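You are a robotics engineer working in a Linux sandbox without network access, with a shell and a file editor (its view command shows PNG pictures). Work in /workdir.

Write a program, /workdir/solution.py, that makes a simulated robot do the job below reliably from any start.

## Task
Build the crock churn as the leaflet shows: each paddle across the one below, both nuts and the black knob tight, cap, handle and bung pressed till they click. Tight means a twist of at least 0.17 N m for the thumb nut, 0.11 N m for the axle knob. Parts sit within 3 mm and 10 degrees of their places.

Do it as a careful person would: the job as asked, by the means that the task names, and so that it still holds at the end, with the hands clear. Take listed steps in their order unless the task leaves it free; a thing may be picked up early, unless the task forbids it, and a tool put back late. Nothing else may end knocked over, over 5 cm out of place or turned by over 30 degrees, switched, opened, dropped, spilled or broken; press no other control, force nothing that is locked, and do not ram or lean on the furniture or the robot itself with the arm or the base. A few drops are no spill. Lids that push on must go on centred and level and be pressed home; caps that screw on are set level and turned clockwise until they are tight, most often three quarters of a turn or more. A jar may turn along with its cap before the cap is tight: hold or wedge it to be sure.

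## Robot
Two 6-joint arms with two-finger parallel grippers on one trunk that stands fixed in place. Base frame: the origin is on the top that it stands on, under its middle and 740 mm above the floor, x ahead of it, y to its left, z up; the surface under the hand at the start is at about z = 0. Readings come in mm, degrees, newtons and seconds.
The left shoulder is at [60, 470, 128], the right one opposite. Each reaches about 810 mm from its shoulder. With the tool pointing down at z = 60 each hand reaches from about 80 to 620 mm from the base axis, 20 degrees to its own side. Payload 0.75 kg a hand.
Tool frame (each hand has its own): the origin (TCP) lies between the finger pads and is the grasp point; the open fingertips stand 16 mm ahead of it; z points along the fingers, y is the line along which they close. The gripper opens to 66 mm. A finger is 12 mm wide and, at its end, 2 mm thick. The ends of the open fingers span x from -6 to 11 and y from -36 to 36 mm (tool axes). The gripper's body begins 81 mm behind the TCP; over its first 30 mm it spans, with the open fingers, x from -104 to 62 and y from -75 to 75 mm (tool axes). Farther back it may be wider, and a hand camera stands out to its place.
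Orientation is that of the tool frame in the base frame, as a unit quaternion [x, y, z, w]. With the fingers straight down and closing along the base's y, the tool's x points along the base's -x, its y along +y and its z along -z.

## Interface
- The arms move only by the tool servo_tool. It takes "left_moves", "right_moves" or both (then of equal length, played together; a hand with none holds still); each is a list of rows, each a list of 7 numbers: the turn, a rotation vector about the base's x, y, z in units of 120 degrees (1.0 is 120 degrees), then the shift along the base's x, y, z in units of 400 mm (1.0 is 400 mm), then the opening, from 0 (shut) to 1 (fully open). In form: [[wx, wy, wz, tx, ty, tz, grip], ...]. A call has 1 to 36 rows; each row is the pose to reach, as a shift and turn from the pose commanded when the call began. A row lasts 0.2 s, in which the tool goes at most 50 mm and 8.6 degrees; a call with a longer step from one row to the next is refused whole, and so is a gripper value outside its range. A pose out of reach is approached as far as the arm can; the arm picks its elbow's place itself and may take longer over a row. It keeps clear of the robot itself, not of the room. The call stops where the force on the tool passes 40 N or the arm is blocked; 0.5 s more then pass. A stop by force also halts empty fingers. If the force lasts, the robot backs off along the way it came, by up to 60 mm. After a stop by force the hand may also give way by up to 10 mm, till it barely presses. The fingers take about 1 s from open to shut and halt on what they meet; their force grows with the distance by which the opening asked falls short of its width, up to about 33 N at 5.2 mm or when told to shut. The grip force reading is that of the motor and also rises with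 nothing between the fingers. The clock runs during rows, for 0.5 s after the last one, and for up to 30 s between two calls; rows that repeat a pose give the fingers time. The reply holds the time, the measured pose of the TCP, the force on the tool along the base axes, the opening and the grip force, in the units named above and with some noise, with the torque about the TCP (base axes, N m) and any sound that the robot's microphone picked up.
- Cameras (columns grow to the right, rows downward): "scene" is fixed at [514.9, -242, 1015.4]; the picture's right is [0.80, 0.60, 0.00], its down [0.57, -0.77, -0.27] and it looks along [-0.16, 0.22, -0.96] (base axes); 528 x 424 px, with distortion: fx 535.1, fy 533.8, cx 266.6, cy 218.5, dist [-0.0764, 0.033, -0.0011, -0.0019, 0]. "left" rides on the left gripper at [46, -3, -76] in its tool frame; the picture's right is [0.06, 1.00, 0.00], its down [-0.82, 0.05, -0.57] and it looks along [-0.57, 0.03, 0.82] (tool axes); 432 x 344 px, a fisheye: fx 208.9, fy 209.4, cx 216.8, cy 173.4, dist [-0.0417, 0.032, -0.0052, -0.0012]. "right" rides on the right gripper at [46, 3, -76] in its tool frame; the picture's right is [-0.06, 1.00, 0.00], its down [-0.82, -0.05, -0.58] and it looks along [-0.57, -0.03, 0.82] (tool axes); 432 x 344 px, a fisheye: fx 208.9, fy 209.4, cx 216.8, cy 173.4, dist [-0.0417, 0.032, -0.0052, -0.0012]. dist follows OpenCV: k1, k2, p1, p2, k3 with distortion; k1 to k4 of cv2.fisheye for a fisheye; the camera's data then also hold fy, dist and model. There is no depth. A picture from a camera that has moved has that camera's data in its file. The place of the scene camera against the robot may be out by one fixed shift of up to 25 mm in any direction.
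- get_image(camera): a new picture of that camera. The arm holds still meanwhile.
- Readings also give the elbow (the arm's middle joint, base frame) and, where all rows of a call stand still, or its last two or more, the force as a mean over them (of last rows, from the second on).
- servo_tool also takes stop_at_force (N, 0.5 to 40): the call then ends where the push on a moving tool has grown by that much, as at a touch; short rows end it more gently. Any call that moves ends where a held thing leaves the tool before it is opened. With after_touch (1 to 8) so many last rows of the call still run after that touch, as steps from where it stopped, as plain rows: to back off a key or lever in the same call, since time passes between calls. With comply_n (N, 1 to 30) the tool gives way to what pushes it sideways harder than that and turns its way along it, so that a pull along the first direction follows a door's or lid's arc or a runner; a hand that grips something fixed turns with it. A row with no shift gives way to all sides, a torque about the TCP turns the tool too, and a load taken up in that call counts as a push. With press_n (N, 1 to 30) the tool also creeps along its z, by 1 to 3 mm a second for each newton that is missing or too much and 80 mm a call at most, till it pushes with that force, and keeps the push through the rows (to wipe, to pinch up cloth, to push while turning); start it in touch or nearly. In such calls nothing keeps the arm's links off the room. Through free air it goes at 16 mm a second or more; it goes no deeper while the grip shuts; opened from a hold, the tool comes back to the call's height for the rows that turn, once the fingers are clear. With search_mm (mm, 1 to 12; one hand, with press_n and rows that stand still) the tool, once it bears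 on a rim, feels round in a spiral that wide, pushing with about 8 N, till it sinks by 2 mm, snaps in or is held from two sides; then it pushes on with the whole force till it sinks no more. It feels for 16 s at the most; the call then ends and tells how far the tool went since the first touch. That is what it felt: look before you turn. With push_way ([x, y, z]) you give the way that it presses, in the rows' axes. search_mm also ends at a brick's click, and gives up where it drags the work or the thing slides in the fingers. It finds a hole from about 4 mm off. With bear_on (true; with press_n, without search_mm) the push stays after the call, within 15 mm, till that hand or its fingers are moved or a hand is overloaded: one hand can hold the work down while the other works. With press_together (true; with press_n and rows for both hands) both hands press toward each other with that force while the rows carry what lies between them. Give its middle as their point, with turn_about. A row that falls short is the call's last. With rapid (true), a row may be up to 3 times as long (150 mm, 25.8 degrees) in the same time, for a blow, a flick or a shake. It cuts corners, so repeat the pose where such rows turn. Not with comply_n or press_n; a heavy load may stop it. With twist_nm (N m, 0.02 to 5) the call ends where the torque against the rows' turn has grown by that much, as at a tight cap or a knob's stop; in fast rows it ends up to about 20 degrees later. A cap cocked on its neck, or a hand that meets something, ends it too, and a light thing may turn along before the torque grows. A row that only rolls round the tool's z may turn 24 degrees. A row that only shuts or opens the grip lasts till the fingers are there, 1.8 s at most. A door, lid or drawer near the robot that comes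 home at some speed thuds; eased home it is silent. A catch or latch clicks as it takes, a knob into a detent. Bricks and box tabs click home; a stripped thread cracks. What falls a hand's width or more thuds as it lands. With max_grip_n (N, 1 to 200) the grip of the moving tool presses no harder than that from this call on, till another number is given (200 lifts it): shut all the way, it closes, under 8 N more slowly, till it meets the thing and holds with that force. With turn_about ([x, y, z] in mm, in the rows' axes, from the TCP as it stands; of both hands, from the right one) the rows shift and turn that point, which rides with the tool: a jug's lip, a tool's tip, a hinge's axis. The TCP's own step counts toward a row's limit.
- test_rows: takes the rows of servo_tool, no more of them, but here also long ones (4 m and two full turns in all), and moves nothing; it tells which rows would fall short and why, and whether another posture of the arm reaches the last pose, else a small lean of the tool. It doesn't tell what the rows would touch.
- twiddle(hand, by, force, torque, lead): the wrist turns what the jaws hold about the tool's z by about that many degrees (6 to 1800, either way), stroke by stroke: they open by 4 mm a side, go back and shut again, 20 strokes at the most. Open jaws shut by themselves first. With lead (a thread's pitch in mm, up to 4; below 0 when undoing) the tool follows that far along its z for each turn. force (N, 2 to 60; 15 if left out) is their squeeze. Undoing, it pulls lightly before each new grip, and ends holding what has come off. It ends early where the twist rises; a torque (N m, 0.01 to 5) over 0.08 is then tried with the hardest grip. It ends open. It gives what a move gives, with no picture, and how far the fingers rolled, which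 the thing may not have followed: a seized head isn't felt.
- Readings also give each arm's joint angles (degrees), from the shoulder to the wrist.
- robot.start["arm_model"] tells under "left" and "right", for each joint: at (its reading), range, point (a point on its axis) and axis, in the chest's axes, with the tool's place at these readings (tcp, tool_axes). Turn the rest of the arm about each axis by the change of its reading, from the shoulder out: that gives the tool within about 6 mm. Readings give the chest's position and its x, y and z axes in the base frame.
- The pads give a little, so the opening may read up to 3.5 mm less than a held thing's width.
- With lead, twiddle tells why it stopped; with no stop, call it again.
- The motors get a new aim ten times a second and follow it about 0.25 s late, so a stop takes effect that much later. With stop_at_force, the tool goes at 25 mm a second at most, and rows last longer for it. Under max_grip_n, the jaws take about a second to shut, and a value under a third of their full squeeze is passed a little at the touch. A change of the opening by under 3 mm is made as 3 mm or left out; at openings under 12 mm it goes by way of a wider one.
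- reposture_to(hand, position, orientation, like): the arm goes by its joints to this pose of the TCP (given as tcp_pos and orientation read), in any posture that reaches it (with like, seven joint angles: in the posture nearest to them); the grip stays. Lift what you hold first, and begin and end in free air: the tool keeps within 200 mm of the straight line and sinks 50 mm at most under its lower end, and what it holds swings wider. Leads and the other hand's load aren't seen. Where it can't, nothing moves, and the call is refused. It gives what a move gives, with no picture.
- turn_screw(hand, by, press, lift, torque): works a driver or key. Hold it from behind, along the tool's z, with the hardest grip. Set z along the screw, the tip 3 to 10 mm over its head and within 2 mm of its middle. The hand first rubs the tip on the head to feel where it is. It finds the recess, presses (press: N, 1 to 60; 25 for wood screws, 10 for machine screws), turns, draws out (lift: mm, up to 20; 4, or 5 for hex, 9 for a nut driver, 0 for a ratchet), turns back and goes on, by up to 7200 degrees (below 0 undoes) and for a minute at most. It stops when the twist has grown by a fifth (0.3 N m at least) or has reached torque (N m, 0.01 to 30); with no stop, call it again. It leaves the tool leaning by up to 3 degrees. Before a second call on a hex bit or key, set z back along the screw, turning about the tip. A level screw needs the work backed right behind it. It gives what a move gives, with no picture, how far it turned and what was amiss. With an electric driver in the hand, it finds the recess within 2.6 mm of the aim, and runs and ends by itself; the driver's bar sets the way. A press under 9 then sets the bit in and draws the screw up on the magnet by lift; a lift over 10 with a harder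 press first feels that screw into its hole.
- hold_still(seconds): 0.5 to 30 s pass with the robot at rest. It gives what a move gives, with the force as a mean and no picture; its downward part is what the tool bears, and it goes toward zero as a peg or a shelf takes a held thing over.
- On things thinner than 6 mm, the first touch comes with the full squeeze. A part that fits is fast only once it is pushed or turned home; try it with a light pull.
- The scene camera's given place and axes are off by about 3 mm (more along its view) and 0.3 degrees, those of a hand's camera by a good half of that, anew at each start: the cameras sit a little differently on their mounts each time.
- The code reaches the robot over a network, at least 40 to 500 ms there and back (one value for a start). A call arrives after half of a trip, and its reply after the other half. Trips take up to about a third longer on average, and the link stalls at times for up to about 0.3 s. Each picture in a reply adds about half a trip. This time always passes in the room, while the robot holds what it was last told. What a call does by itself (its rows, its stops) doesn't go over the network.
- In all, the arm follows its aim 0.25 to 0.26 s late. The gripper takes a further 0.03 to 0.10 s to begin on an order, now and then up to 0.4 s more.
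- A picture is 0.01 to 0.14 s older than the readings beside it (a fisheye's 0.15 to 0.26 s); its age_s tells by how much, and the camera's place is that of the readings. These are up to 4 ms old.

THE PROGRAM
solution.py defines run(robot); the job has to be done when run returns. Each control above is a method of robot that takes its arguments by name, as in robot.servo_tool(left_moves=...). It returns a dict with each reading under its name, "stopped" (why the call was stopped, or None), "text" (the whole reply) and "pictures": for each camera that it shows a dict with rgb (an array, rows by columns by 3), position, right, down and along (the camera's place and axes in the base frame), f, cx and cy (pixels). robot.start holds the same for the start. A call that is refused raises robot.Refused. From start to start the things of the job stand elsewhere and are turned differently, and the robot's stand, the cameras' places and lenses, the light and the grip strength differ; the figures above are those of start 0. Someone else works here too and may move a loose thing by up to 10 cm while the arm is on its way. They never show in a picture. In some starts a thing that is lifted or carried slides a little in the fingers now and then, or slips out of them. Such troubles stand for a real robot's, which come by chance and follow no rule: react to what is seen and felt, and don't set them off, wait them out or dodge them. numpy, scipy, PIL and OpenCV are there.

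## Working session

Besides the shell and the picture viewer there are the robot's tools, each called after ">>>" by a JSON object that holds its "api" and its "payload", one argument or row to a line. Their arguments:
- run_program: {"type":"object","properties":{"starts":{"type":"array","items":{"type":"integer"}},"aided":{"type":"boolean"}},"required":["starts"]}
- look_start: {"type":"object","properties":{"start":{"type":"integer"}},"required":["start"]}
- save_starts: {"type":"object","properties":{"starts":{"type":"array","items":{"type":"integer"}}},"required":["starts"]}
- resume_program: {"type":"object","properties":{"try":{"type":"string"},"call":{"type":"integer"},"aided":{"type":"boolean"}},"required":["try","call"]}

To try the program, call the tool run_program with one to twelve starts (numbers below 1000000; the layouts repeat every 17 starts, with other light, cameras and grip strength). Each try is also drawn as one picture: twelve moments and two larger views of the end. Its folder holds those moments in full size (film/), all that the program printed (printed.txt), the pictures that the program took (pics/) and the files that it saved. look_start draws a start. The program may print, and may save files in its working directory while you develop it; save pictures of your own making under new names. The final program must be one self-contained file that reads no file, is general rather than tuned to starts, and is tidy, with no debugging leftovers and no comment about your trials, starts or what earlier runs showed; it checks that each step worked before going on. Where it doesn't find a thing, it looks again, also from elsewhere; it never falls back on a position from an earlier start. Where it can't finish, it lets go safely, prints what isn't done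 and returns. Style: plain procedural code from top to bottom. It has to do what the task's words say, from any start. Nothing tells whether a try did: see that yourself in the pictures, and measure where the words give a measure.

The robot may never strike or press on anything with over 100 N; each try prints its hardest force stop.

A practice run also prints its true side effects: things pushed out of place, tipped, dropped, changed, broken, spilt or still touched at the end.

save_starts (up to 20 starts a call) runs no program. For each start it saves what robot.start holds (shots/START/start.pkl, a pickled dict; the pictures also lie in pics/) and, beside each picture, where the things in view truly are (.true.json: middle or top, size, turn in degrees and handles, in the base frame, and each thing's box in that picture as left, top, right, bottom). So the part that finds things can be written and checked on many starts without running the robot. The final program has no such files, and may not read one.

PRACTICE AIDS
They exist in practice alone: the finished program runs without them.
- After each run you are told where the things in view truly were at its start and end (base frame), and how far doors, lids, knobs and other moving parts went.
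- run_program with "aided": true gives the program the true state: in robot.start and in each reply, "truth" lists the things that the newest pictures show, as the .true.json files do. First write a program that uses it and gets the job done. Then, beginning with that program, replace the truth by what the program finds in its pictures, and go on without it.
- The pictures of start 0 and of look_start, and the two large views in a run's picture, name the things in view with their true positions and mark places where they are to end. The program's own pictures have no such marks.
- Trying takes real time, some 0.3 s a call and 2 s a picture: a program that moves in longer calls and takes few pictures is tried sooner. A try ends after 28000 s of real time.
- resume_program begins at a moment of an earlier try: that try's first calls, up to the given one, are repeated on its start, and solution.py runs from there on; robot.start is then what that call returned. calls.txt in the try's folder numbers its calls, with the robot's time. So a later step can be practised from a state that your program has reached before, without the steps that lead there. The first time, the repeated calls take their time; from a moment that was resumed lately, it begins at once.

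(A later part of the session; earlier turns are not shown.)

>>> {"api": "run_program", "payload": {
  "starts": [222,223,224,225,226,227,228,229,230,232,233,234]
}}

```text
start 222: the program ran to its end; ended at 1873 s after 1037 calls; force stops 0; side effects: none; picture: runs/032_start222/film.png
truly, at the start (base frame, mm): churn crock middle [322.0, -60.0, 62.0], turned 135.0 degrees; dasher shaft middle [184.0, 7.0, 64.0], turned 135.0 degrees; churn paddle middle [598.0, -216.0, 17.0], turned 135.0 degrees; churn paddle middle [509.0, -127.0, 17.0], turned 135.0 degrees; churn paddle middle [641.0, -172.0, 17.0], turned 135.0 degrees; churn paddle middle [553.0, -83.0, 17.0], turned 135.0 degrees; gear plate middle [470.0, -251.0, 42.0], turned 135.0 degrees; brass pinion middle [269.0, 92.0, 16.0], turned 135.0 degrees; crank wheel middle [110.0, 110.0, 21.0], turned 135.0 degrees; thumb nut middle [318.0, 141.0, 16.0], turned 135.0 degrees; thumb nut middle [274.0, 185.0, 16.0], turned 135.0 degrees; shaft cap middle [225.0, 136.0, 17.0], turned 135.0 degrees; axle knob middle [230.0, 230.0, 16.0], turned 135.0 degrees; crank handle middle [187.0, 272.0, 35.0], turned 135.0 degrees; cork bung middle [159.0, 202.0, 21.0], turned 135.0 degrees; crock churn leaflet middle [162.0, -227.0, 133.0], turned 136.0 degrees
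truly, at the end (base frame, mm): churn crock middle [319.0, -64.0, 62.0], turned 130.0 degrees; gear plate middle [321.0, -64.0, 115.0], turned 130.0 degrees; brass pinion middle [321.0, -64.0, 111.0], turned 132.0 degrees; crank wheel middle [286.0, -93.0, 116.0], turned 130.0 degrees; thumb nut middle [364.0, -118.0, 111.0], turned 50.0 degrees; thumb nut middle [274.0, -10.0, 111.0], turned 111.0 degrees; shaft cap middle [321.0, -64.0, 125.0], turned 102.0 degrees; axle knob middle [286.0, -93.0, 134.0], turned 87.0 degrees; crank handle middle [268.0, -108.0, 138.0], turned 77.0 degrees; cork bung middle [349.0, -40.0, 119.0], turned 115.0 degrees; crock churn leaflet middle [162.0, -227.0, 133.0], turned 136.0 degrees

start 223: the program ran to its end; ended at 1778 s after 1033 calls; force stops 0; side effects: none; picture: runs/032_start223/film.png
truly, at the start (base frame, mm): churn crock middle [319.0, -62.0, 62.0], turned 134.0 degrees; dasher shaft middle [182.0, 7.0, 64.0], turned 134.0 degrees; churn paddle middle [593.0, -221.0, 17.0], turned 134.0 degrees; churn paddle middle [506.0, -132.0, 17.0], turned 134.0 degrees; churn paddle middle [637.0, -178.0, 17.0], turned 134.0 degrees; churn paddle middle [550.0, -89.0, 17.0], turned 134.0 degrees; gear plate middle [465.0, -255.0, 42.0], turned 134.0 degrees; brass pinion middle [268.0, 91.0, 16.0], turned 134.0 degrees; crank wheel middle [110.0, 111.0, 21.0], turned 134.0 degrees; thumb nut middle [319.0, 140.0, 16.0], turned 134.0 degrees; thumb nut middle [275.0, 184.0, 16.0], turned 134.0 degrees; shaft cap middle [225.0, 135.0, 17.0], turned 134.0 degrees; axle knob middle [232.0, 229.0, 16.0], turned 134.0 degrees; crank handle middle [190.0, 272.0, 35.0], turned 134.0 degrees;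 cork bung middle [160.0, 202.0, 21.0], turned 134.0 degrees; crock churn leaflet middle [172.0, -234.0, 133.0], turned 135.0 degrees
truly, at the end (base frame, mm): churn crock middle [320.0, -65.0, 62.0], turned 129.0 degrees; gear plate middle [320.0, -66.0, 115.0], turned 130.0 degrees; brass pinion middle [321.0, -65.0, 111.0], turned 131.0 degrees; crank wheel middle [285.0, -94.0, 116.0], turned 128.0 degrees; thumb nut middle [365.0, -119.0, 111.0], turned 58.0 degrees; thumb nut middle [276.0, -11.0, 111.0], turned 107.0 degrees; shaft cap middle [320.0, -65.0, 125.0], turned 108.0 degrees; axle knob middle [285.0, -95.0, 134.0], turned 124.0 degrees; crank handle middle [267.0, -109.0, 138.0], turned 85.0 degrees; cork bung middle [349.0, -42.0, 120.0], turned 114.0 degrees; crock churn leaflet middle [172.0, -234.0, 133.0], turned 135.0 degrees

start 224: the program ran to its end; ended at 1407 s after 553 calls; force stops 0; side effects: none; picture: runs/032_start224/film.png
truly, at the start (base frame, mm): churn crock middle [314.0, -57.0, 62.0], turned 134.0 degrees; dasher shaft middle [177.0, 12.0, 64.0], turned 134.0 degrees; churn paddle middle [589.0, -215.0, 17.0], turned 134.0 degrees; churn paddle middle [501.0, -126.0, 17.0], turned 134.0 degrees; churn paddle middle [633.0, -172.0, 17.0], turned 134.0 degrees; churn paddle middle [545.0, -82.0, 17.0], turned 134.0 degrees; gear plate middle [461.0, -249.0, 42.0], turned 134.0 degrees; brass pinion middle [263.0, 96.0, 16.0], turned 134.0 degrees; crank wheel middle [104.0, 115.0, 21.0], turned 134.0 degrees; thumb nut middle [313.0, 145.0, 16.0], turned 134.0 degrees; thumb nut middle [269.0, 189.0, 16.0], turned 134.0 degrees; shaft cap middle [219.0, 140.0, 17.0], turned 134.0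 degrees; axle knob middle [225.0, 234.0, 16.0], turned 134.0 degrees; crank handle middle [183.0, 277.0, 35.0], turned 134.0 degrees; cork bung middle [154.0, 206.0, 21.0], turned 134.0 degrees; crock churn leaflet middle [163.0, -219.0, 133.0], turned 135.0 degrees
truly, at the end (base frame, mm): churn crock middle [314.0, -57.0, 62.0], turned 134.0 degrees; dasher shaft middle [313.0, -55.0, 72.0], turned 132.0 degrees; churn paddle middle [313.0, -55.0, 70.0], turned -137.0 degrees; churn paddle middle [314.0, -56.0, 44.0], turned 41.0 degrees; churn paddle middle [312.0, -55.0, 83.0], turned -48.0 degrees; churn paddle middle [313.0, -56.0, 57.0], turned -47.0 degrees; gear plate middle [434.0, -38.0, 66.0], turned 119.0 degrees; brass pinion middle [263.0, 96.0, 16.0], turned 134.0 degrees; crank wheel middle [104.0, 115.0, 21.0], turned 134.0 degrees; thumb nut middle [313.0, 145.0, 16.0], turned 134.0 degrees; thumb nut middle [269.0, 189.0, 16.0], turned 134.0 degrees; shaft cap middle [219.0, 140.0, 17.0], turned 134.0 degrees; axle knob middle [225.0, 234.0, 16.0], turned 134.0 degrees; crank handle middle [183.0, 277.0, 35.0], turned 134.0 degrees; cork bung middle [154.0, 207.0, 21.0], turned 134.0 degrees; crock churn leaflet middle [163.0, -219.0, 133.0], turned 135.0 degrees

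start 225: the program ran to its end; ended at 1787 s after 945 calls; force stops 0; side effects: none; picture: runs/032_start225/film.png
truly, at the start (base frame, mm): churn crock middle [322.0, -60.0, 62.0], turned 135.0 degrees; dasher shaft middle [184.0, 7.0, 64.0], turned 135.0 degrees; churn paddle middle [598.0, -216.0, 17.0], turned 135.0 degrees; churn paddle middle [509.0, -127.0, 17.0], turned 135.0 degrees; churn paddle middle [641.0, -172.0, 17.0], turned 135.0 degrees; churn paddle middle [553.0, -83.0, 17.0], turned 135.0 degrees; gear plate middle [470.0, -251.0, 42.0], turned 135.0 degrees; brass pinion middle [269.0, 92.0, 16.0], turned 135.0 degrees; crank wheel middle [110.0, 110.0, 21.0], turned 135.0 degrees; thumb nut middle [318.0, 141.0, 16.0], turned 135.0 degrees; thumb nut middle [274.0, 185.0, 16.0], turned 135.0 degrees; shaft cap middle [225.0, 136.0, 17.0], turned 135.0 degrees; axle knob middle [230.0, 230.0, 16.0], turned 135.0 degrees; crank handle middle [187.0, 272.0, 35.0], turned 135.0 degrees; cork bung middle [159.0, 202.0, 21.0], turned 135.0 degrees; crock churn leaflet middle [169.0, -238.0, 133.0], turned 131.0 degrees
truly, at the end (base frame, mm): churn crock middle [322.0, -61.0, 62.0], turned 131.0 degrees; gear plate middle [321.0, -60.0, 115.0], turned 131.0 degrees; brass pinion middle [321.0, -61.0, 111.0], turned 130.0 degrees; crank wheel middle [287.0, -90.0, 116.0], turned 129.0 degrees; thumb nut middle [368.0, -113.0, 111.0], turned 99.0 degrees; thumb nut middle [276.0, -8.0, 111.0], turned 135.0 degrees; shaft cap middle [322.0, -61.0, 125.0], turned 96.0 degrees; axle knob middle [287.0, -90.0, 134.0], turned 156.0 degrees; crank handle middle [269.0, -105.0, 138.0], turned 131.0 degrees; cork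 bung middle [350.0, -36.0, 119.0], turned 87.0 degrees; crock churn leaflet middle [169.0, -238.0, 133.0], turned 131.0 degrees

start 226: the program ran to its end; ended at 2485 s after 1196 calls; force stops 0; side effects: none; picture: runs/032_start226/film.png
truly, at the start (base frame, mm): churn crock middle [322.0, -60.0, 62.0], turned 135.0 degrees; dasher shaft middle [184.0, 7.0, 64.0], turned 135.0 degrees; churn paddle middle [598.0, -216.0, 17.0], turned 135.0 degrees; churn paddle middle [509.0, -127.0, 17.0], turned 135.0 degrees; churn paddle middle [641.0, -172.0, 17.0], turned 135.0 degrees; churn paddle middle [553.0, -83.0, 17.0], turned 135.0 degrees; gear plate middle [470.0, -251.0, 42.0], turned 135.0 degrees; brass pinion middle [269.0, 92.0, 16.0], turned 135.0 degrees; crank wheel middle [110.0, 110.0, 21.0], turned 135.0 degrees; thumb nut middle [318.0, 141.0, 16.0], turned 135.0 degrees; thumb nut middle [274.0, 185.0, 16.0], turned 135.0 degrees; shaft cap middle [225.0, 136.0, 17.0], turned 135.0 degrees; axle knob middle [230.0, 230.0, 16.0], turned 135.0 degrees; crank handle middle [187.0, 272.0, 35.0], turned 135.0 degrees; cork bung middle [159.0, 202.0, 21.0], turned 135.0 degrees; crock churn leaflet middle [163.0, -219.0, 133.0], turned 135.0 degrees
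truly, at the end (base frame, mm): churn crock middle [326.0, -64.0, 62.0], turned 134.0 degrees; gear plate middle [326.0, -64.0, 115.0], turned 135.0 degrees; brass pinion middle [328.0, -64.0, 111.0], turned 134.0 degrees; crank wheel middle [294.0, -96.0, 116.0], turned 135.0 degrees; thumb nut middle [374.0, -114.0, 111.0], turned 59.0 degrees; thumb nut middle [277.0, -14.0, 111.0], turned 133.0 degrees; shaft cap middle [328.0, -64.0, 125.0], turned 87.0 degrees; axle knob middle [512.0, -337.0, 16.0], turned 68.0 degrees; crank handle middle [188.0, 272.0, 35.0], turned 135.0 degrees; cork bung middle [159.0, 202.0, 21.0], turned 135.0 degrees; crock churn leaflet middle [163.0, -219.0, 133.0], turned 135.0 degrees

start 227: the program ran to its end; ended at 1690 s after 1061 calls; force stops 0; side effects: none; picture: runs/032_start227/film.png
truly, at the start (base frame, mm): churn crock middle [322.0, -60.0, 62.0], turned 135.0 degrees; dasher shaft middle [184.0, 7.0, 64.0], turned 135.0 degrees; churn paddle middle [598.0, -216.0, 17.0], turned 135.0 degrees; churn paddle middle [509.0, -127.0, 17.0], turned 135.0 degrees; churn paddle middle [641.0, -172.0, 17.0], turned 135.0 degrees; churn paddle middle [553.0, -83.0, 17.0], turned 135.0 degrees; gear plate middle [470.0, -251.0, 42.0], turned 135.0 degrees; brass pinion middle [269.0, 92.0, 16.0], turned 135.0 degrees; crank wheel middle [110.0, 110.0, 21.0], turned 135.0 degrees; thumb nut middle [318.0, 141.0, 16.0], turned 135.0 degrees; thumb nut middle [274.0, 185.0, 16.0], turned 135.0 degrees; shaft cap middle [225.0, 136.0, 17.0], turned 135.0 degrees; axle knob middle [230.0, 230.0, 16.0], turned 135.0 degrees; crank handle middle [187.0, 272.0, 35.0], turned 135.0 degrees; cork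 bung middle [159.0, 202.0, 21.0], turned 135.0 degrees; crock churn leaflet middle [160.0, -228.0, 133.0], turned 133.0 degrees
truly, at the end (base frame, mm): churn crock middle [324.0, -63.0, 62.0], turned 130.0 degrees; gear plate middle [323.0, -63.0, 115.0], turned 130.0 degrees; brass pinion middle [324.0, -63.0, 111.0], turned 130.0 degrees; crank wheel middle [289.0, -92.0, 116.0], turned 131.0 degrees; thumb nut middle [369.0, -116.0, 111.0], turned 33.0 degrees; thumb nut middle [278.0, -9.0, 111.0], turned 131.0 degrees; shaft cap middle [324.0, -63.0, 125.0], turned 99.0 degrees; axle knob middle [289.0, -92.0, 134.0], turned 124.0 degrees; crank handle middle [271.0, -107.0, 138.0], turned 50.0 degrees; cork bung middle [352.0, -39.0, 119.0], turned 85.0 degrees; crock churn leaflet middle [160.0, -228.0, 133.0], turned 133.0 degrees

start 228: the program ran to its end; ended at 429 s after 233 calls; force stops 0; side effects: none; picture: runs/032_start228/film.png
truly, at the start (base frame, mm): churn crock middle [320.0, -62.0, 62.0], turned 135.0 degrees; dasher shaft middle [181.0, 4.0, 64.0], turned 135.0 degrees; churn paddle middle [597.0, -215.0, 17.0], turned 135.0 degrees; churn paddle middle [508.0, -128.0, 17.0], turned 135.0 degrees; churn paddle middle [640.0, -171.0, 17.0], turned 135.0 degrees; churn paddle middle [551.0, -83.0, 17.0], turned 135.0 degrees; gear plate middle [470.0, -252.0, 42.0], turned 135.0 degrees; brass pinion middle [265.0, 90.0, 16.0], turned 135.0 degrees; crank wheel middle [106.0, 106.0, 21.0], turned 135.0 degrees; thumb nut middle [314.0, 140.0, 16.0], turned 135.0 degrees; thumb nut middle [270.0, 183.0, 16.0], turned 135.0 degrees; shaft cap middle [221.0, 133.0, 17.0], turned 135.0 degrees;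 axle knob middle [225.0, 227.0, 16.0], turned 135.0 degrees; crank handle middle [183.0, 269.0, 35.0], turned 135.0 degrees; cork bung middle [155.0, 198.0, 21.0], turned 135.0 degrees; crock churn board middle [348.0, -33.0, 13.0], turned 135.0 degrees
truly, at the end (base frame, mm): churn crock middle [320.0, -62.0, 62.0], turned 135.0 degrees; dasher shaft middle [320.0, -62.0, 72.0], turned 140.0 degrees; churn paddle middle [320.0, -62.0, 70.0], turned -40.0 degrees; churn paddle middle [320.0, -62.0, 44.0], turned -39.0 degrees; churn paddle middle [320.0, -62.0, 83.0], turned -130.0 degrees; churn paddle middle [320.0, -63.0, 57.0], turned -130.0 degrees; gear plate middle [317.0, -61.0, 125.0], turned 134.0 degrees; brass pinion middle [265.0, 90.0, 16.0], turned 135.0 degrees; crank wheel middle [106.0, 106.0, 21.0], turned 135.0 degrees; thumb nut middle [314.0, 140.0, 16.0], turned 135.0 degrees; thumb nut middle [270.0, 183.0, 16.0], turned 135.0 degrees; shaft cap middle [221.0, 133.0, 17.0], turned 135.0 degrees; axle knob middle [225.0, 227.0, 16.0], turned 135.0 degrees; crank handle middle [183.0, 269.0, 35.0], turned 135.0 degrees; cork bung middle [155.0, 198.0, 21.0], turned 135.0 degrees; crock churn leaflet middle [163.0, -219.0, 133.0], turned 135.0 degrees

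start 229: the program ran to its end; ended at 1780 s after 1004 calls; force stops 0; side effects: none; picture: runs/032_start229/film.png
truly, at the start (base frame, mm): churn crock middle [322.0, -60.0, 62.0], turned 135.0 degrees; dasher shaft middle [184.0, 7.0, 64.0], turned 135.0 degrees; churn paddle middle [598.0, -216.0, 17.0], turned 135.0 degrees; churn paddle middle [509.0, -127.0, 17.0], turned 135.0 degrees; churn paddle middle [641.0, -172.0, 17.0], turned 135.0 degrees; churn paddle middle [553.0, -83.0, 17.0], turned 135.0 degrees; gear plate middle [470.0, -251.0, 42.0], turned 135.0 degrees; brass pinion middle [269.0, 92.0, 16.0], turned 135.0 degrees; crank wheel middle [110.0, 110.0, 21.0], turned 135.0 degrees; thumb nut middle [318.0, 141.0, 16.0], turned 135.0 degrees; thumb nut middle [274.0, 185.0, 16.0], turned 135.0 degrees; shaft cap middle [225.0, 136.0, 17.0], turned 135.0 degrees; axle knob middle [230.0, 230.0, 16.0], turned 135.0 degrees; crank handle middle [187.0, 272.0, 35.0], turned 135.0 degrees; cork bung middle [159.0, 202.0, 21.0], turned 135.0 degrees; crock churn leaflet middle [182.0, -238.0, 133.0], turned 135.0 degrees
truly, at the end (base frame, mm): churn crock middle [323.0, -64.0, 62.0], turned 131.0 degrees; gear plate middle [323.0, -65.0, 115.0], turned 131.0 degrees; brass pinion middle [323.0, -65.0, 111.0], turned 136.0 degrees; crank wheel middle [289.0, -95.0, 116.0], turned 130.0 degrees; thumb nut middle [369.0, -117.0, 111.0], turned 38.0 degrees; thumb nut middle [278.0, -11.0, 111.0], turned 132.0 degrees; shaft cap middle [323.0, -64.0, 125.0], turned 105.0 degrees; axle knob middle [289.0, -95.0, 134.0], turned 90.0 degrees; crank handle middle [271.0, -110.0, 138.0], turned 85.0 degrees; cork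 bung middle [351.0, -41.0, 119.0], turned 101.0 degrees; crock churn leaflet middle [182.0, -238.0, 133.0], turned 135.0 degrees

start 230: the program ran to its end; ended at 1750 s after 987 calls; force stops 0; side effects: none; picture: runs/032_start230/film.png
truly, at the start (base frame, mm): churn crock middle [315.0, -64.0, 62.0], turned 135.0 degrees; dasher shaft middle [177.0, 4.0, 64.0], turned 135.0 degrees; churn paddle middle [590.0, -219.0, 17.0], turned 135.0 degrees; churn paddle middle [502.0, -131.0, 17.0], turned 135.0 degrees; churn paddle middle [634.0, -176.0, 17.0], turned 135.0 degrees; churn paddle middle [546.0, -87.0, 17.0], turned 135.0 degrees; gear plate middle [463.0, -255.0, 42.0], turned 135.0 degrees; brass pinion middle [262.0, 88.0, 16.0], turned 135.0 degrees; crank wheel middle [103.0, 106.0, 21.0], turned 135.0 degrees; thumb nut middle [311.0, 138.0, 16.0], turned 135.0 degrees; thumb nut middle [268.0, 182.0, 16.0], turned 135.0 degrees; shaft cap middle [218.0, 132.0, 17.0], turned 135.0 degrees; axle knob middle [223.0, 226.0, 16.0], turned 135.0 degrees; crank handle middle [181.0, 269.0, 35.0], turned 135.0 degrees; cork bung middle [152.0, 198.0, 21.0], turned 135.0 degrees; crock churn leaflet middle [165.0, -216.0, 133.0], turned 135.0 degrees
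truly, at the end (base frame, mm): churn crock middle [313.0, -68.0, 62.0], turned 129.0 degrees; gear plate middle [314.0, -68.0, 115.0], turned 129.0 degrees; brass pinion middle [313.0, -68.0, 111.0], turned 130.0 degrees; crank wheel middle [279.0, -97.0, 116.0], turned 129.0 degrees; thumb nut middle [357.0, -122.0, 111.0], turned 120.0 degrees; thumb nut middle [269.0, -13.0, 111.0], turned 133.0 degrees; shaft cap middle [313.0, -68.0, 125.0], turned 86.0 degrees; axle knob middle [278.0, -97.0, 134.0], turned 135.0 degrees; crank handle middle [260.0, -111.0, 138.0], turned 89.0 degrees; cork bung middle [343.0, -45.0, 119.0], turned 159.0 degrees; crock churn leaflet middle [165.0, -216.0, 133.0], turned 135.0 degrees

start 232: the program ran to its end; ended at 1794 s after 1046 calls; force stops 0; side effects: none; picture: runs/032_start232/film.png
truly, at the start (base frame, mm): churn crock middle [324.0, -59.0, 62.0], turned 134.0 degrees; dasher shaft middle [187.0, 10.0, 64.0], turned 134.0 degrees; churn paddle middle [597.0, -219.0, 17.0], turned 134.0 degrees; churn paddle middle [510.0, -130.0, 17.0], turned 134.0 degrees; churn paddle middle [642.0, -176.0, 17.0], turned 134.0 degrees; churn paddle middle [555.0, -86.0, 17.0], turned 134.0 degrees; gear plate middle [470.0, -253.0, 42.0], turned 134.0 degrees; brass pinion middle [273.0, 93.0, 16.0], turned 134.0 degrees; crank wheel middle [115.0, 113.0, 21.0], turned 134.0 degrees; thumb nut middle [324.0, 142.0, 16.0], turned 134.0 degrees; thumb nut middle [280.0, 187.0, 16.0], turned 134.0 degrees; shaft cap middle [230.0, 138.0, 17.0], turned 134.0 degrees; axle knob middle [237.0, 232.0, 16.0], turned 134.0 degrees; crank handle middle [195.0, 275.0, 35.0], turned 134.0 degrees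; cork bung middle [165.0, 205.0, 21.0], turned 134.0 degrees; crock churn leaflet middle [169.0, -236.0, 133.0], turned 138.0 degrees
truly, at the end (base frame, mm): churn crock middle [328.0, -67.0, 62.0], turned 133.0 degrees; gear plate middle [329.0, -66.0, 115.0], turned 133.0 degrees; brass pinion middle [329.0, -67.0, 111.0], turned 133.0 degrees; crank wheel middle [296.0, -97.0, 116.0], turned 132.0 degrees; thumb nut middle [376.0, -118.0, 111.0], turned 57.0 degrees; thumb nut middle [281.0, -16.0, 111.0], turned 113.0 degrees; shaft cap middle [328.0, -67.0, 125.0], turned 87.0 degrees; axle knob middle [296.0, -98.0, 134.0], turned 88.0 degrees; crank handle middle [279.0, -113.0, 138.0], turned 86.0 degrees; cork bung middle [355.0, -42.0, 120.0], turned 120.0 degrees; crock churn leaflet middle [169.0, -236.0, 133.0], turned 138.0 degrees

start 233: the program ran to its end; ended at 1600 s after 1044 calls; force stops 0; side effects: none; picture: runs/032_start233/film.png
truly, at the start (base frame, mm): churn crock middle [322.0, -60.0, 62.0], turned 135.0 degrees; dasher shaft middle [184.0, 7.0, 64.0], turned 135.0 degrees; churn paddle middle [598.0, -216.0, 17.0], turned 135.0 degrees; churn paddle middle [509.0, -127.0, 17.0], turned 135.0 degrees; churn paddle middle [641.0, -172.0, 17.0], turned 135.0 degrees; churn paddle middle [553.0, -83.0, 17.0], turned 135.0 degrees; gear plate middle [470.0, -251.0, 42.0], turned 135.0 degrees; brass pinion middle [269.0, 92.0, 16.0], turned 135.0 degrees; crank wheel middle [110.0, 110.0, 21.0], turned 135.0 degrees; thumb nut middle [318.0, 141.0, 16.0], turned 135.0 degrees; thumb nut middle [274.0, 185.0, 16.0], turned 135.0 degrees; shaft cap middle [225.0, 136.0, 17.0], turned 135.0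 degrees; axle knob middle [230.0, 230.0, 16.0], turned 135.0 degrees; crank handle middle [187.0, 272.0, 35.0], turned 135.0 degrees; cork bung middle [159.0, 202.0, 21.0], turned 135.0 degrees; crock churn leaflet middle [163.0, -219.0, 133.0], turned 135.0 degrees
truly, at the end (base frame, mm): churn crock middle [320.0, -61.0, 62.0], turned 130.0 degrees; gear plate middle [320.0, -61.0, 115.0], turned 130.0 degrees; brass pinion middle [320.0, -62.0, 111.0], turned -48.0 degrees; crank wheel middle [286.0, -91.0, 116.0], turned 128.0 degrees; thumb nut middle [365.0, -115.0, 111.0], turned 40.0 degrees; thumb nut middle [275.0, -8.0, 111.0], turned 129.0 degrees; shaft cap middle [320.0, -62.0, 125.0], turned 103.0 degrees; axle knob middle [285.0, -91.0, 134.0], turned -159.0 degrees; crank handle middle [267.0, -105.0, 138.0], turned 83.0 degrees; cork bung middle [348.0, -38.0, 118.0], turned 85.0 degrees; crock churn leaflet middle [163.0, -219.0, 133.0], turned 135.0 degrees

start 234: the program ran to its end; ended at 1567 s after 1003 calls; force stops 0; side effects: none; picture: runs/032_start234/film.png
truly, at the start (base frame, mm): churn crock middle [323.0, -58.0, 62.0], turned 136.0 degrees; dasher shaft middle [184.0, 7.0, 64.0], turned 136.0 degrees; churn paddle middle [602.0, -208.0, 17.0], turned 136.0 degrees; churn paddle middle [512.0, -122.0, 17.0], turned 136.0 degrees; churn paddle middle [645.0, -164.0, 17.0], turned 136.0 degrees; churn paddle middle [555.0, -77.0, 17.0], turned 136.0 degrees; gear plate middle [475.0, -246.0, 42.0], turned 136.0 degrees; brass pinion middle [268.0, 93.0, 16.0], turned 136.0 degrees; crank wheel middle [108.0, 108.0, 21.0], turned 136.0 degrees; thumb nut middle [316.0, 144.0, 16.0], turned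 136.0 degrees; thumb nut middle [272.0, 187.0, 16.0], turned 136.0 degrees; shaft cap middle [223.0, 136.0, 17.0], turned 136.0 degrees; axle knob middle [226.0, 230.0, 16.0], turned 136.0 degrees; crank handle middle [183.0, 272.0, 35.0], turned 136.0 degrees; cork bung middle [156.0, 201.0, 21.0], turned 136.0 degrees; crock churn board middle [351.0, -29.0, 13.0], turned 136.0 degrees
truly, at the end (base frame, mm): churn crock middle [323.0, -63.0, 62.0], turned 136.0 degrees; gear plate middle [324.0, -62.0, 115.0], turned 136.0 degrees; brass pinion middle [325.0, -61.0, 111.0], turned 137.0 degrees; crank wheel middle [292.0, -94.0, 116.0], turned 136.0 degrees; thumb nut middle [374.0, -111.0, 111.0], turned 39.0 degrees; thumb nut middle [273.0, -14.0, 111.0], turned 135.0 degrees; shaft cap middle [325.0, -61.0, 125.0], turned 92.0 degrees; axle knob middle [292.0, -94.0, 134.0], turned -169.0 degrees; crank handle middle [276.0, -111.0, 138.0], turned 64.0 degrees; cork bung middle [349.0, -35.0, 118.0], turned -58.0 degrees; crock churn leaflet middle [170.0, -230.0, 133.0], turned 133.0 degrees
```

```bash
cd /workdir && ./sum 032 2>&1 | cut -c1-1400
```

```text
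032_start222 t=1872: [8 @1063] pinion is not where it was @ 1063.4 #595 put_in/fetch/take_up/find_aga
032_start223 t=1777: [9 @1092] cap cannot be made out in fingers @ 1092.5 #607 put_in/engage/sight/mi
032_start224 t=1406: [5 @398] plate slipped out of fingers @ 402.2 #201 put_in/engage/travel/follow/; [5 @509] plate cannot be found @ 509.9 #250 put_in []; [5 @651] plate cannot be found @ 651.5 #299 put_in []; [5 @801] plate cannot be found @ 801.5 #353 put_in []; [5 @943] plate cannot be found @ 943.0 #402 put_in []; [5 @1084] plate cannot be found @ 1084.7 #451 put_in []; [5 @1226] plate cannot be found @ 1226.6 #500 put_in []; [5 @1369] plate cannot be found @ 1369.6 #549 put_in []
032_start225 t=1786: 
032_start226 t=2484: [2 @252] paddle is not where it was @ 252.6 #102 put_in/fetch/take_up/find_agai; [10 @1419] fingers missed wheel @ 1419.5 #681 put_in/fetch/take_up []; [11 @1665] knob is not on its thread @ 1665.3 #801 put_in/screw_home/straddle []; [11 @1814] knob does not go on @ 1814.7 #871 put_in/engage []; [11 @1920] knob does not go on @ 1920.3 #922 put_in/engage []; [11 @2045] knob does not go on @ 2045.1 #980 put_in/engage []; [11 @2149] knob does not go on @ 2149.1 #1031 put_in/engage []; [11 @2254] knob does not go on @ 2254.6 #1083 put_in/engage []; [11 @2357] knob does not go on @ 2357.8 #1134 put_in/engage []; [11 @2461] knob does not go on @ 2461.0 #1185 put_in/engage []
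032_start227 t=1690: 
032_start228 t=429: [6 @406] churn is not where it was @ 406.0 #214 put_in/find_stud/inspect/see_ch; [6 @408] churn is not where it was @ 408.1 #216 put_in/find_stud/inspect/see_ch; [6 @410] churn is not where it was @ 410.3 #218 put_in/find_stud/inspect/see_ch; [6 @412] churn is not where it was @ 412.4 #220 put_in/find_stud/inspect/see_ch; [6 @414] churn is not where it was @ 414.6 #222 put_in/find_stud/inspect/see_ch; [6 @416] churn is not where it was @ 416.7 #224 put_in/find_stud/inspect/see_ch; [6 @418] churn is not where it was @ 418.9 #226 put_in/find_stud/inspect/see_ch; [6 @421] churn is not where it was @ 421.1 #228 put_in/find_stud/inspect/see_ch
032_start229 t=1779: [3 @276] paddle is not where it was @ 276.8 #124 put_in/fetch/take_up/find_agai
032_start230 t=1749: [4 @336] paddle is not where it was @ 336.7 #156 put_in/fetch/take_up/find_agai
032_start232 t=1793: 
032_start233 t=1600: [7 @685] nut sits askew in fingers @ 685.0 #406 put_in/engage/make_sure_it_fits
032_start234 t=1567: 
```

```bash
cd /workdir && ./show 032_start228 345 412 190 | grep -v askew
```

```text
 345.7 #177 go right miss [ 0.4 -0.8  0.2] F [1.7, 0.6, -1.5] [-290.3 23.1 53.3 | tilt 0.3 0.8 yaw -113.2] 
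 345.7 #178 see_held paddle 0.59 [ 1.79 -0.02 16.71] rot [  -1.7   -1.1 -172.6] gap 22.5
 349.0 #179 travel right miss [-0.8 -0.4 -2.1]
 349.0 #180 see_held paddle 0.59 [ 2.56 -0.25 17.65] rot [   0.7   -1.6 -169.2] gap 22.5
 349.0 #180 see_landmark 0.76 [314.2 -60.4 135.5   7.9]
 349.0 #180 see_built shaft 0.50 [0.8 -0.8 7.5 | tilt 1.4 0.9 yaw -176.8]
 353.0 #182 dip h 18.0 at 17.0 err 1.02 0.73 -> [3.8 1.6 122.4 | tilt 0.5 2.4 yaw -86.8] Fz -3 
 353.0 #183 see_held paddle 0.64 [ 2.02 -0.07 18.25] rot [   0.5   -0.6 -168.7] gap 22.5
 353.0 #183 see_landmark 0.75 [314.3 -60.3 135.4   7.8]
 353.0 #183 see_built shaft 0.22 [0.8 -0.8 7.5 | tilt 1.4 0.9 yaw -176.8]
 357.8 #185 dip h 18.0 at 17.0 err -0.67 0.69 -> [4.1 -0.0 122.4 | tilt 0.6 2.7 yaw -86.9] Fz -3 
 360.9 #186 dip h -7.0 at -7.8 err -1.46 0.03 -> [3.6 -0.5 97.6 | tilt 1.4 0.1 yaw -86.8] Fz 1 
 360.9 #186 touch paddle 0 0 -> 31.7 (entry 39.5)
 363.7 #187 go right miss [-0.7 -1.9  4.5] F [-1.8, -5.9, 0.4] [2.9 -2.5 67.5 | tilt 1.4 0.5 yaw -86.6] 
 364.7 #188 set_jaws 32.0 -> 32.6 
 367.3 #189 go right miss [ 0.7 -0.6  2.6] F [1.7, 2.5, -2.0]  
 368.8 #190 travel right miss [-0.4 -0.6  2. ]
 368.8 #191 see_landmark 0.78 [314.2 -60.7 135.3   7.8]
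 368.8 #191 see_built paddle 0.60 [3.7 -3.2 65.5 | tilt 1.3 0.4 yaw -86.4]
 368.8 #191 check paddle None TRUTH 
----- 5 plate
 368.8 #191 plan_way plate right cost 35 
 373.2 #192 travel right miss [ 2.7  0.7 -0.2]
 373.2 #193 see_lying plate True 0.77 [-240.1 28.7 12.0 | tilt 0.0 0.0 yaw 0.4]
 377.0 #195 dip h 14.4 at 15.1 err 0.08 0.42 -> tool [-242.0 -12.5 55.2 | tilt -0.2 -2.2 yaw 45.2] Fz 0 
 377.0 #196 see_lying plate True 0.70 [-241.2 28.3 12.0 | tilt 0.0 0.0 yaw -0.0]
 379.4 #197 dip h 0.0 at 1.7 err 0.95 0.01 -> tool [-242.3 -10.1 41.7 | tilt -0.2 -0.5 yaw 45.4] Fz -0 
 380.6 #198 set_jaws 0.0 -> 24.8 
 382.6 #199 go right miss [ 0.5 -1.4 -2.3] F [12.0, 6.8, -2.4] [-240.8 26.6 38.3 | tilt -0.3 -0.5 yaw -0.3] 
 382.6 #200 see_held plate 0.72 [ 30.09 -26.27  28.8 ] rot [ 1.2 -0.3 45. ] gap 24.8
 386.3 #201 travel right miss [-0.5 -1.2  2.6]
 386.3 #202 see_held plate 0.72 [ 30.04 -26.35  28.9 ] rot [ 1.2 -0.3 45. ] gap 24.8
 389.4 #204 dip h 20.0 at 19.5 err 0.08 -0.32 -> [-0.1 0.1 124.0 | tilt -0.6 2.5 yaw 0.1] Fz 1 
 389.4 #205 see_held plate 0.72 [ 30.12 -26.33  28.84] rot [ 1.2 -0.2 45. ] gap 24.8
 392.9 #206 dip h -7.0 at -2.1 err 1.63 -0.47 -> [0.8 1.5 102.4 | tilt -0.1 -0.0 yaw -0.2] Fz 2 
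 395.1 #207 dip h -11.0 at -4.2 err 2.64 -0.78 -> [1.3 2.5 100.3 | tilt 0.0 -0.5 yaw -0.0] Fz 1 
 395.1 #207 touch plate 0 0 -> 15.8 (entry 20.0)
 397.3 #208 go right miss [-0.3 -1.7 11.7] F [-0.3, 0.7, 5.3] [1.1 0.1 92.2 | tilt -0.3 0.9 yaw -0.1] 
 398.2 #209 set_jaws 34.0 -> 33.7 
 400.6 #210 go right miss [0.7 1.6 6.7] F [-8.7, -12.6, -5.7]  
 403.0 #211 travel right miss [ 0.  -1.   4.8]
 403.0 #212 see_landmark 0.00 [314.5 -60.6 135.3   7.7]
 403.0 #212 see_built plate 0.50 [1.0 1.6 87.2 | tilt 3.1 0.5 yaw -1.7]
 403.0 #212 see_landmark 0.46 [312.7 -61.7 133.6   7.7]
 403.0 #212 see_built shaft 0.52 [-0.5 -0.6 8.0 | tilt 0.0 -0.4 yaw 3.5]
 403.0 #212 check plate None TRUTH 
----- 6 nut
 406.0 #213 travel right miss [-0.6 -0.7 -0.1]
 406.0 #214 see_landmark 0.37 [312.7 -61.7 133.6   7.7]
TROUBLE the churn is not where it was @ 406.0 #214 put_in/find_stud/inspect/see_churn []
Trouble with the nut: the churn is not where it was.
 408.1 #215 travel right miss [1.5 2.4 0.2]
 408.1 #216 see_landmark 0.35 [312.7 -61.7 133.6   7.7]
TROUBLE the churn is not where it was @ 408.1 #216 put_in/find_stud/inspect/see_churn []
Trouble with the nut: the churn is not where it was.
 410.3 #217 travel right miss [ 0.6  1.1 -1.1]
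 410.3 #218 see_landmark 0.35 [312.7 -61.7 133.6   7.7]
TROUBLE the churn is not where it was @ 410.3 #218 put_in/find_stud/inspect/see_churn []
Trouble with the nut: the churn is not where it was.
```

```bash
cd /workdir && ./show 032_start226 1375 1820 170 | grep -v "askew\|roll by\|travel\|set_jaws" | head -120
```

```text
1378.3 #662 dip h 10.0 at 6.9 err 2.21 0.60 -> tool [-0.5 -3.1 148.0 | tilt -0.0 0.3 yaw 102.6] Fz 0 
1380.9 #663 dip h -4.0 at -2.1 err 0.10 -0.52 -> tool [-1.0 -5.8 139.0 | tilt -0.3 0.8 yaw 102.5] Fz -1 
1383.0 #664 bear_down 4 tool [-0.8 -6.6 138.6 | tilt -0.3 0.5 yaw 102.4] F [6.2, 12.0, 7.0] gap 0.0 
1385.2 #665 bear_down 7 tool [-1.0 -5.3 138.1 | tilt -0.3 0.9 yaw 102.3] F [-2.8, -3.0, 4.6] gap 0.0 
1387.3 #666 bear_down 10 tool [-1.6 -5.3 138.1 | tilt -0.4 0.9 yaw 102.4] F [-0.9, -0.6, 11.5] gap 0.0 
1389.5 #667 bear_down 13 tool [-1.7 -5.1 136.8 | tilt -0.4 1.0 yaw 102.3] F [-0.9, -1.9, 15.3] gap 0.0 ['heard: snap']
1391.7 #668 bear_down 0 tool [-1.3 -5.4 137.0 | tilt -0.3 0.9 yaw 102.3] F [4.8, 7.5, 1.2] gap 0.0 
1394.1 #669 go right miss [-0.3  0.9  4.1] F [2.4, 3.7, 0.0]  
1396.1 #671 see_landmark 0.78 [322.9 -62.  134.3  11.1]
1396.1 #671 see_built cap 0.73 [-1.2 -0.1 110.7 | tilt -1.0 1.6 yaw -0.2]
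1396.1 #671 check cap None TRUTH 
----- 10 wheel
1396.1 #671 plan_way wheel left cost 63 relay gap 66
1409.4 #676 see_lying wheel True 0.69 [274.9 33.5 0.0 | tilt 0.0 0.0 yaw 1.1]
1414.6 #678 dip h 17.0 at 15.3 err -0.19 -0.24 -> tool [269.7 36.8 41.4 | tilt -1.7 1.2 yaw -21.2] Fz -1 
1414.6 #679 see_lying wheel True 0.71 [275.0 33.8 0.0 | tilt 0.0 0.0 yaw 1.1]
1417.8 #680 dip h 0.0 at -1.2 err -0.77 -0.38 -> tool [272.3 35.1 24.8 | tilt 0.4 -0.3 yaw -21.4] Fz 0 
TROUBLE the fingers missed the wheel @ 1419.5 #681 put_in/fetch/take_up []
Trouble with the wheel: the fingers missed the wheel.
1424.1 #683 go left miss [-2.5 -1.   2.1] F [-0.7, 4.8, -2.3]  
1430.0 #686 see_landmark 0.90 [321.6 -62.3 134.6  11.4]
1466.9 #705 survey cpu 116 wheel 0.74 [273, 30, 0, 11] knob 0.77 [276, -140, 0, -180] handle 0.74 [336, -139, 0, -180] bung 0.56 [305, -70, 0, -180]
1466.9 #705 recover lying finished False
1466.9 #705 plan_way wheel left cost 63 relay gap 66
1476.7 #707 see_lying wheel True 0.74 [273.6 31.1 0.0 | tilt 0.0 0.0 yaw 9.5]
1481.9 #709 dip h 17.0 at 14.4 err -0.16 -0.48 -> tool [268.4 34.2 40.5 | tilt -1.4 1.2 yaw -12.8] Fz 1 
1481.9 #710 see_lying wheel True 0.65 [273.4 31.7 0.0 | tilt 0.0 0.0 yaw 9.1]
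1485.1 #711 dip h 0.0 at -1.3 err 0.61 0.05 -> tool [271.7 31.9 24.6 | tilt 0.6 -0.4 yaw -13.4] Fz -1 
1489.5 #713 go left miss [ 0.4 -0.9  0.2] F [0.4, -1.6, -3.3] [272.7 31.0 31.6 | tilt 0.4 -0.2 yaw 21.3] 
1489.5 #714 see_held wheel 0.53 [ 0.89 -0.01 24.45] rot [ -1.   -0.3 -34.7] gap 20.1
1493.2 #716 see_held wheel 0.57 [ 0.85  0.05 24.25] rot [ -0.4  -0.5 -35. ] gap 20.1
1495.8 #717 go left miss [-0.2 -0.7 -1.2] F [-0.1, 3.5, -0.9] [232.5 63.0 2.8 | tilt 0.1 0.0 yaw -14.6] 
1497.7 #718 go left miss [-0.8  0.2  3.9] F [-0.7, 3.3, 2.1] [231.8 64.1 0.9 | tilt 0.2 -0.3 yaw -14.6] 
1502.4 #720 go left miss [0.8 4.5 2.8] F [1.8, -4.7, -1.7]  
1502.4 #720 plan_way wheel right cost 40 
1516.2 #725 see_lying wheel True 0.78 [233.4 64.9 0.0 | tilt 0.0 0.0 yaw -25.6]
1516.2 #725 plan_way wheel right cost 41 
1518.9 #727 see_lying wheel True 0.76 [233.4 64.7 0.0 | tilt 0.0 0.0 yaw -27.1]
1523.6 #729 dip h 17.0 at 14.3 err 1.39 -1.99 -> tool [232.9 61.9 40.4 | tilt 0.3 -0.3 yaw 85.3] Fz -1 
1523.6 #730 see_lying wheel True 0.74 [233.6 64.4 0.0 | tilt 0.0 0.0 yaw -25.1]
1526.7 #731 dip h 0.0 at -1.8 err 1.01 0.13 -> tool [233.5 63.0 24.2 | tilt 0.0 0.6 yaw 87.1] Fz 1 
1530.7 #733 go right miss [-3.7  3.4 -9.6] F [-0.3, -6.4, -7.1] [229.5 66.9 22.2 | tilt 0.8 -0.4 yaw -24.8] 
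1530.7 #734 see_held wheel 0.68 [ 2.24 -0.02 23.83] rot [ -0.2   0.4 112.9] gap 20.1
1535.5 #736 see_held wheel 0.61 [ 2.18 -0.1  23.85] rot [ -0.    0.2 112.7] gap 20.1
1535.5 #736 see_landmark 0.89 [322.4 -61.8 134.8  11.5]
1540.7 #738 dip h 18.0 at 19.5 err 0.65 -0.37 -> [-0.7 46.3 135.0 | tilt -0.3 1.9 yaw 0.1] Fz -1 
1540.7 #739 see_held wheel 0.64 [ 2.04 -0.08 24.02] rot [ -0.2   0.3 112.7] gap 20.1
1540.7 #739 see_landmark 0.86 [322.6 -61.7 134.8  11.4]
1544.9 #740 dip h -7.0 at -6.7 err 0.75 0.22 -> [-0.1 46.3 108.8 | tilt 0.4 -1.2 yaw 0.0] Fz -2 
1544.9 #740 touch wheel 0 0 -> 14.3 (entry 21.0)
1547.9 #741 go right miss [ 0.1 -0.7  3.7] F [3.2, 6.3, 6.4] [0.1 45.7 95.2 | tilt 0.2 -1.2 yaw 0.1] 
1550.0 #742 go right miss [-0.1 -0.1  3.5] F [5.0, 8.2, 2.9] [-0.1 45.4 95.0 | tilt -0.0 0.0 yaw 0.1] 
1554.1 #744 go right miss [ 0.7 -1.4  3.9] F [3.1, 3.9, 0.9]  
1556.3 #746 see_landmark 0.85 [322.5 -61.5 134.9  11.4]
1556.3 #746 see_built wheel 0.76 [-0.2 45.4 94.8 | tilt -0.4 0.1 yaw -0.2]
1556.3 #746 check wheel None TRUTH 
----- 11 knob
1556.3 #746 plan_way knob left cost 59 relay gap 46
1567.2 #750 see_lying knob True 0.66 [276.2 -138.4 0.0 | tilt 0.0 0.0 yaw -179.8]
1572.1 #752 dip h 15.0 at 14.9 err 1.38 -1.21 -> tool [270.8 -136.0 33.0 | tilt -2.6 0.3 yaw -14.7] Fz -1 
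1572.1 #753 see_lying knob True 0.67 [276.0 -138.0 0.0 | tilt 0.0 0.0 yaw -179.7]
1575.4 #754 dip h 0.0 at -1.0 err -1.60 -0.14 -> tool [272.6 -136.8 17.0 | tilt -0.2 -0.4 yaw -15.0] Fz -0 
1579.6 #756 go left miss [-2.   1.3  2.6] F [0.7, 1.1, -1.7] [275.1 -136.9 33.5 | tilt 0.2 -0.4 yaw -179.5] 
1579.6 #757 see_held knob 0.75 [ 4.34 -0.05 17.9 ] rot [ -0.6  -0.6 164.8] gap 23.2
1583.5 #759 see_held knob 0.70 [ 4.35 -0.08 17.88] rot [ -1.1  -0.6 164.8] gap 23.2
1586.1 #760 go left miss [0.1 1.3 0.8] F [-1.5, 4.6, 0.2] [213.3 65.3 4.8 | tilt -0.0 0.1 yaw -164.9] 
1588.5 #761 go left miss [-1.8  2.5  3.2] F [0.1, -2.0, 2.8] [211.3 66.6 0.1 | tilt 0.5 -0.3 yaw -164.9] 
1592.4 #763 go left miss [-1.   0.6 -0.8] F [-0.1, -1.1, -3.2]  
1592.4 #763 plan_way knob right cost 36 
1606.1 #768 see_lying knob True 0.66 [212.6 66.4 0.0 | tilt 0.0 0.0 yaw -165.0]
1611.1 #770 dip h 15.0 at 14.7 err 0.61 0.38 -> tool [215.7 63.3 32.8 | tilt 1.4 -1.1 yaw 134.8] Fz -0 
1611.1 #771 see_lying knob True 0.71 [212.4 66.6 0.0 | tilt 0.0 0.0 yaw -165.0]
1614.1 #772 dip h 0.0 at 2.7 err 0.78 0.67 -> tool [214.3 65.4 20.7 | tilt 0.5 0.1 yaw 134.8] Fz -0 
1616.1 #773 dip h 0.0 at -1.5 err -0.36 0.52 -> tool [214.5 65.2 16.5 | tilt 0.4 0.2 yaw 135.1] Fz 0 
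1620.2 #775 go right miss [ 0.3 -1.9 -0.4] F [0.9, 6.5, -0.7] [212.7 64.7 31.1 | tilt 0.2 0.3 yaw -165.4] 
1620.2 #776 see_held knob 0.77 [ 2.65 -0.07 16.54] rot [  4.3  -0.8 -60. ] gap 23.2
1624.5 #778 see_held knob 0.73 [ 2.65 -0.08 16.47] rot [  4.4  -1.  -60.1] gap 23.2
1624.5 #778 see_landmark 0.81 [322.3 -61.6 134.8  11.3]
1629.6 #780 dip h 8.0 at 3.6 err -0.01 0.07 -> [0.1 45.6 129.4 | tilt -0.1 0.4 yaw 165.1] Fz -0 
1629.6 #781 see_held knob 0.51 [ 2.52  0.   16.72] rot [  3.9  -1.3 -60.3] gap 23.2
1629.6 #781 see_landmark 0.81 [322.5 -61.5 134.8  11.2]
1632.8 #782 dip h -7.0 at -2.6 err 0.83 0.33 -> [0.1 46.4 123.2 | tilt 0.3 -0.0 yaw 165.2] Fz 1 
1632.8 #782 touch knob 0 0 -> 5.4 (entry 8.0)
1636.2 #784 dip h 5.0 at 3.1 err 0.04 -0.23 -> tool [-0.2 44.8 141.6 | tilt 2.0 -3.7 yaw 104.8] Fz -1 
1639.7 #787 see_landmark 0.84 [322.7 -61.4 134.5  11.2]
1639.7 #787 see_built knob 0.58 [-0.0 45.5 123.1 | tilt 0.5 1.8 yaw -0.0]
1642.4 #788 go right miss [-0.2  0.9  0.2] F [3.0, 5.5, -0.7]  
1646.6 #790 dip h 10.0 at 10.5 err 0.88 -0.58 -> tool [0.6 47.7 148.2 | tilt 0.9 -1.5 yaw -99.0] Fz -3 
1649.0 #791 dip h 0.0 at -1.4 err 0.20 -0.60 -> tool [0.9 47.6 136.4 | tilt 0.5 0.1 yaw -99.0] Fz -3 
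1660.0 #797 go right miss [ 0.  -2.5  2.5] F [1.5, 2.5, -0.5]  
1665.3 #801 see_landmark 0.79 [322.9 -61.  134.5  11.2]
1665.3 #801 see_built knob 0.29 [0.0 45.5 123.1 | tilt 0.0 0.0 yaw 0.0]
TROUBLE the knob is not on its thread @ 1665.3 #801 put_in/screw_home/straddle []
Trouble with the knob: the knob is not on its thread.
1670.1 #803 go right miss [ 0.6 -0.8  0.4] F [-3.1, -3.6, -3.5]  
1675.9 #806 see_landmark 0.79 [323.4 -61.5 135.1  11.2]
1675.9 #806 see_built knob 0.38 [0.0 45.5 117.8 | tilt 0.0 0.0 yaw 165.0]
1675.9 #806 see_built knob 0.30 [0.0 45.5 122.8 | tilt 0.0 0.0 yaw 165.0]
1675.9 #806 see_built knob 0.32 [0.0 45.5 127.8 | tilt 0.0 0.0 yaw 165.0]
1675.9 #806 look_at_seat 0.38 [0.0 45.5 117.8 | tilt 0.0 0.0 yaw 165.0]
1683.0 #809 see_landmark 0.90 [322.  -62.3 135.   11.3]
1719.6 #828 survey cpu 131 handle 0.72 [335, -141, 0, -180] bung 0.55 [304, -71, 0, -135] knob 0.48 [36, 0, 94, 0]
1719.6 #828 recover lying finished False
1719.6 #828 plan_way knob right cost 35 
1736.9 #832 see_lying knob True 0.76 [36.3 -0.7 94.5 | tilt 0.0 0.0 yaw -0.1]
1742.0 #834 dip h 15.0 at 15.5 err 0.66 0.96 -> tool [38.3 -0.8 128.1 | tilt 0.6 -1.4 yaw 150.1] Fz -1 
1742.0 #835 see_lying knob True 0.73 [36.4 -0.6 94.5 | tilt 0.0 0.0 yaw -0.1]
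1745.3 #836 dip h 0.0 at 3.2 err 0.26 0.36 -> tool [38.5 -1.5 115.7 | tilt 0.3 -0.3 yaw 149.8] Fz -2 
1747.2 #837 dip h 0.0 at -1.7 err 0.62 -0.22 -> tool [37.9 -1.7 110.8 | tilt -0.1 0.2 yaw 149.7] Fz -3 
1751.3 #839 go right miss [-0.6  0.4 -0.9] F [-2.4, -5.6, -4.5] [36.3 -0.4 125.3 | tilt -0.0 -0.2 yaw -0.1] 
1751.3 #840 see_held knob 0.79 [ 2.93 -0.06 16.34] rot [  0.1   0.2 150. ] gap 23.2
1755.1 #842 see_held knob 0.74 [ 2.91 -0.02 16.31] rot [  0.  -0. 150.] gap 23.2
1755.1 #842 see_landmark 0.83 [321.8 -62.3 134.9  11.3]
1760.4 #844 dip h 8.0 at 6.1 err 0.78 0.14 -> [-0.1 46.4 131.9 | tilt -0.7 0.6 yaw -45.2] Fz -2 
1760.4 #845 see_held knob 0.65 [ 2.88 -0.04 16.31] rot [ -0.   -0.3 150. ] gap 23.2
1760.4 #845 see_landmark 0.83 [321.8 -62.2 134.9  11.3]
1764.0 #846 dip h -7.0 at -0.0 err -1.45 -0.26 -> [0.1 44.0 125.8 | tilt -0.2 0.1 yaw -45.1] Fz 3 
1764.0 #846 touch knob 0 0 -> 8.0 (entry 8.0)
1766.3 #847 dip h 10.0 at 11.9 err -3.10 -0.26 -> [0.5 42.8 137.7 | tilt -0.7 2.1 yaw -45.1] Fz 2 
1766.3 #848 see_held knob 0.71 [ 3.02 -0.09 16.05] rot [  0.2  -0.3 150. ] gap 23.2
```

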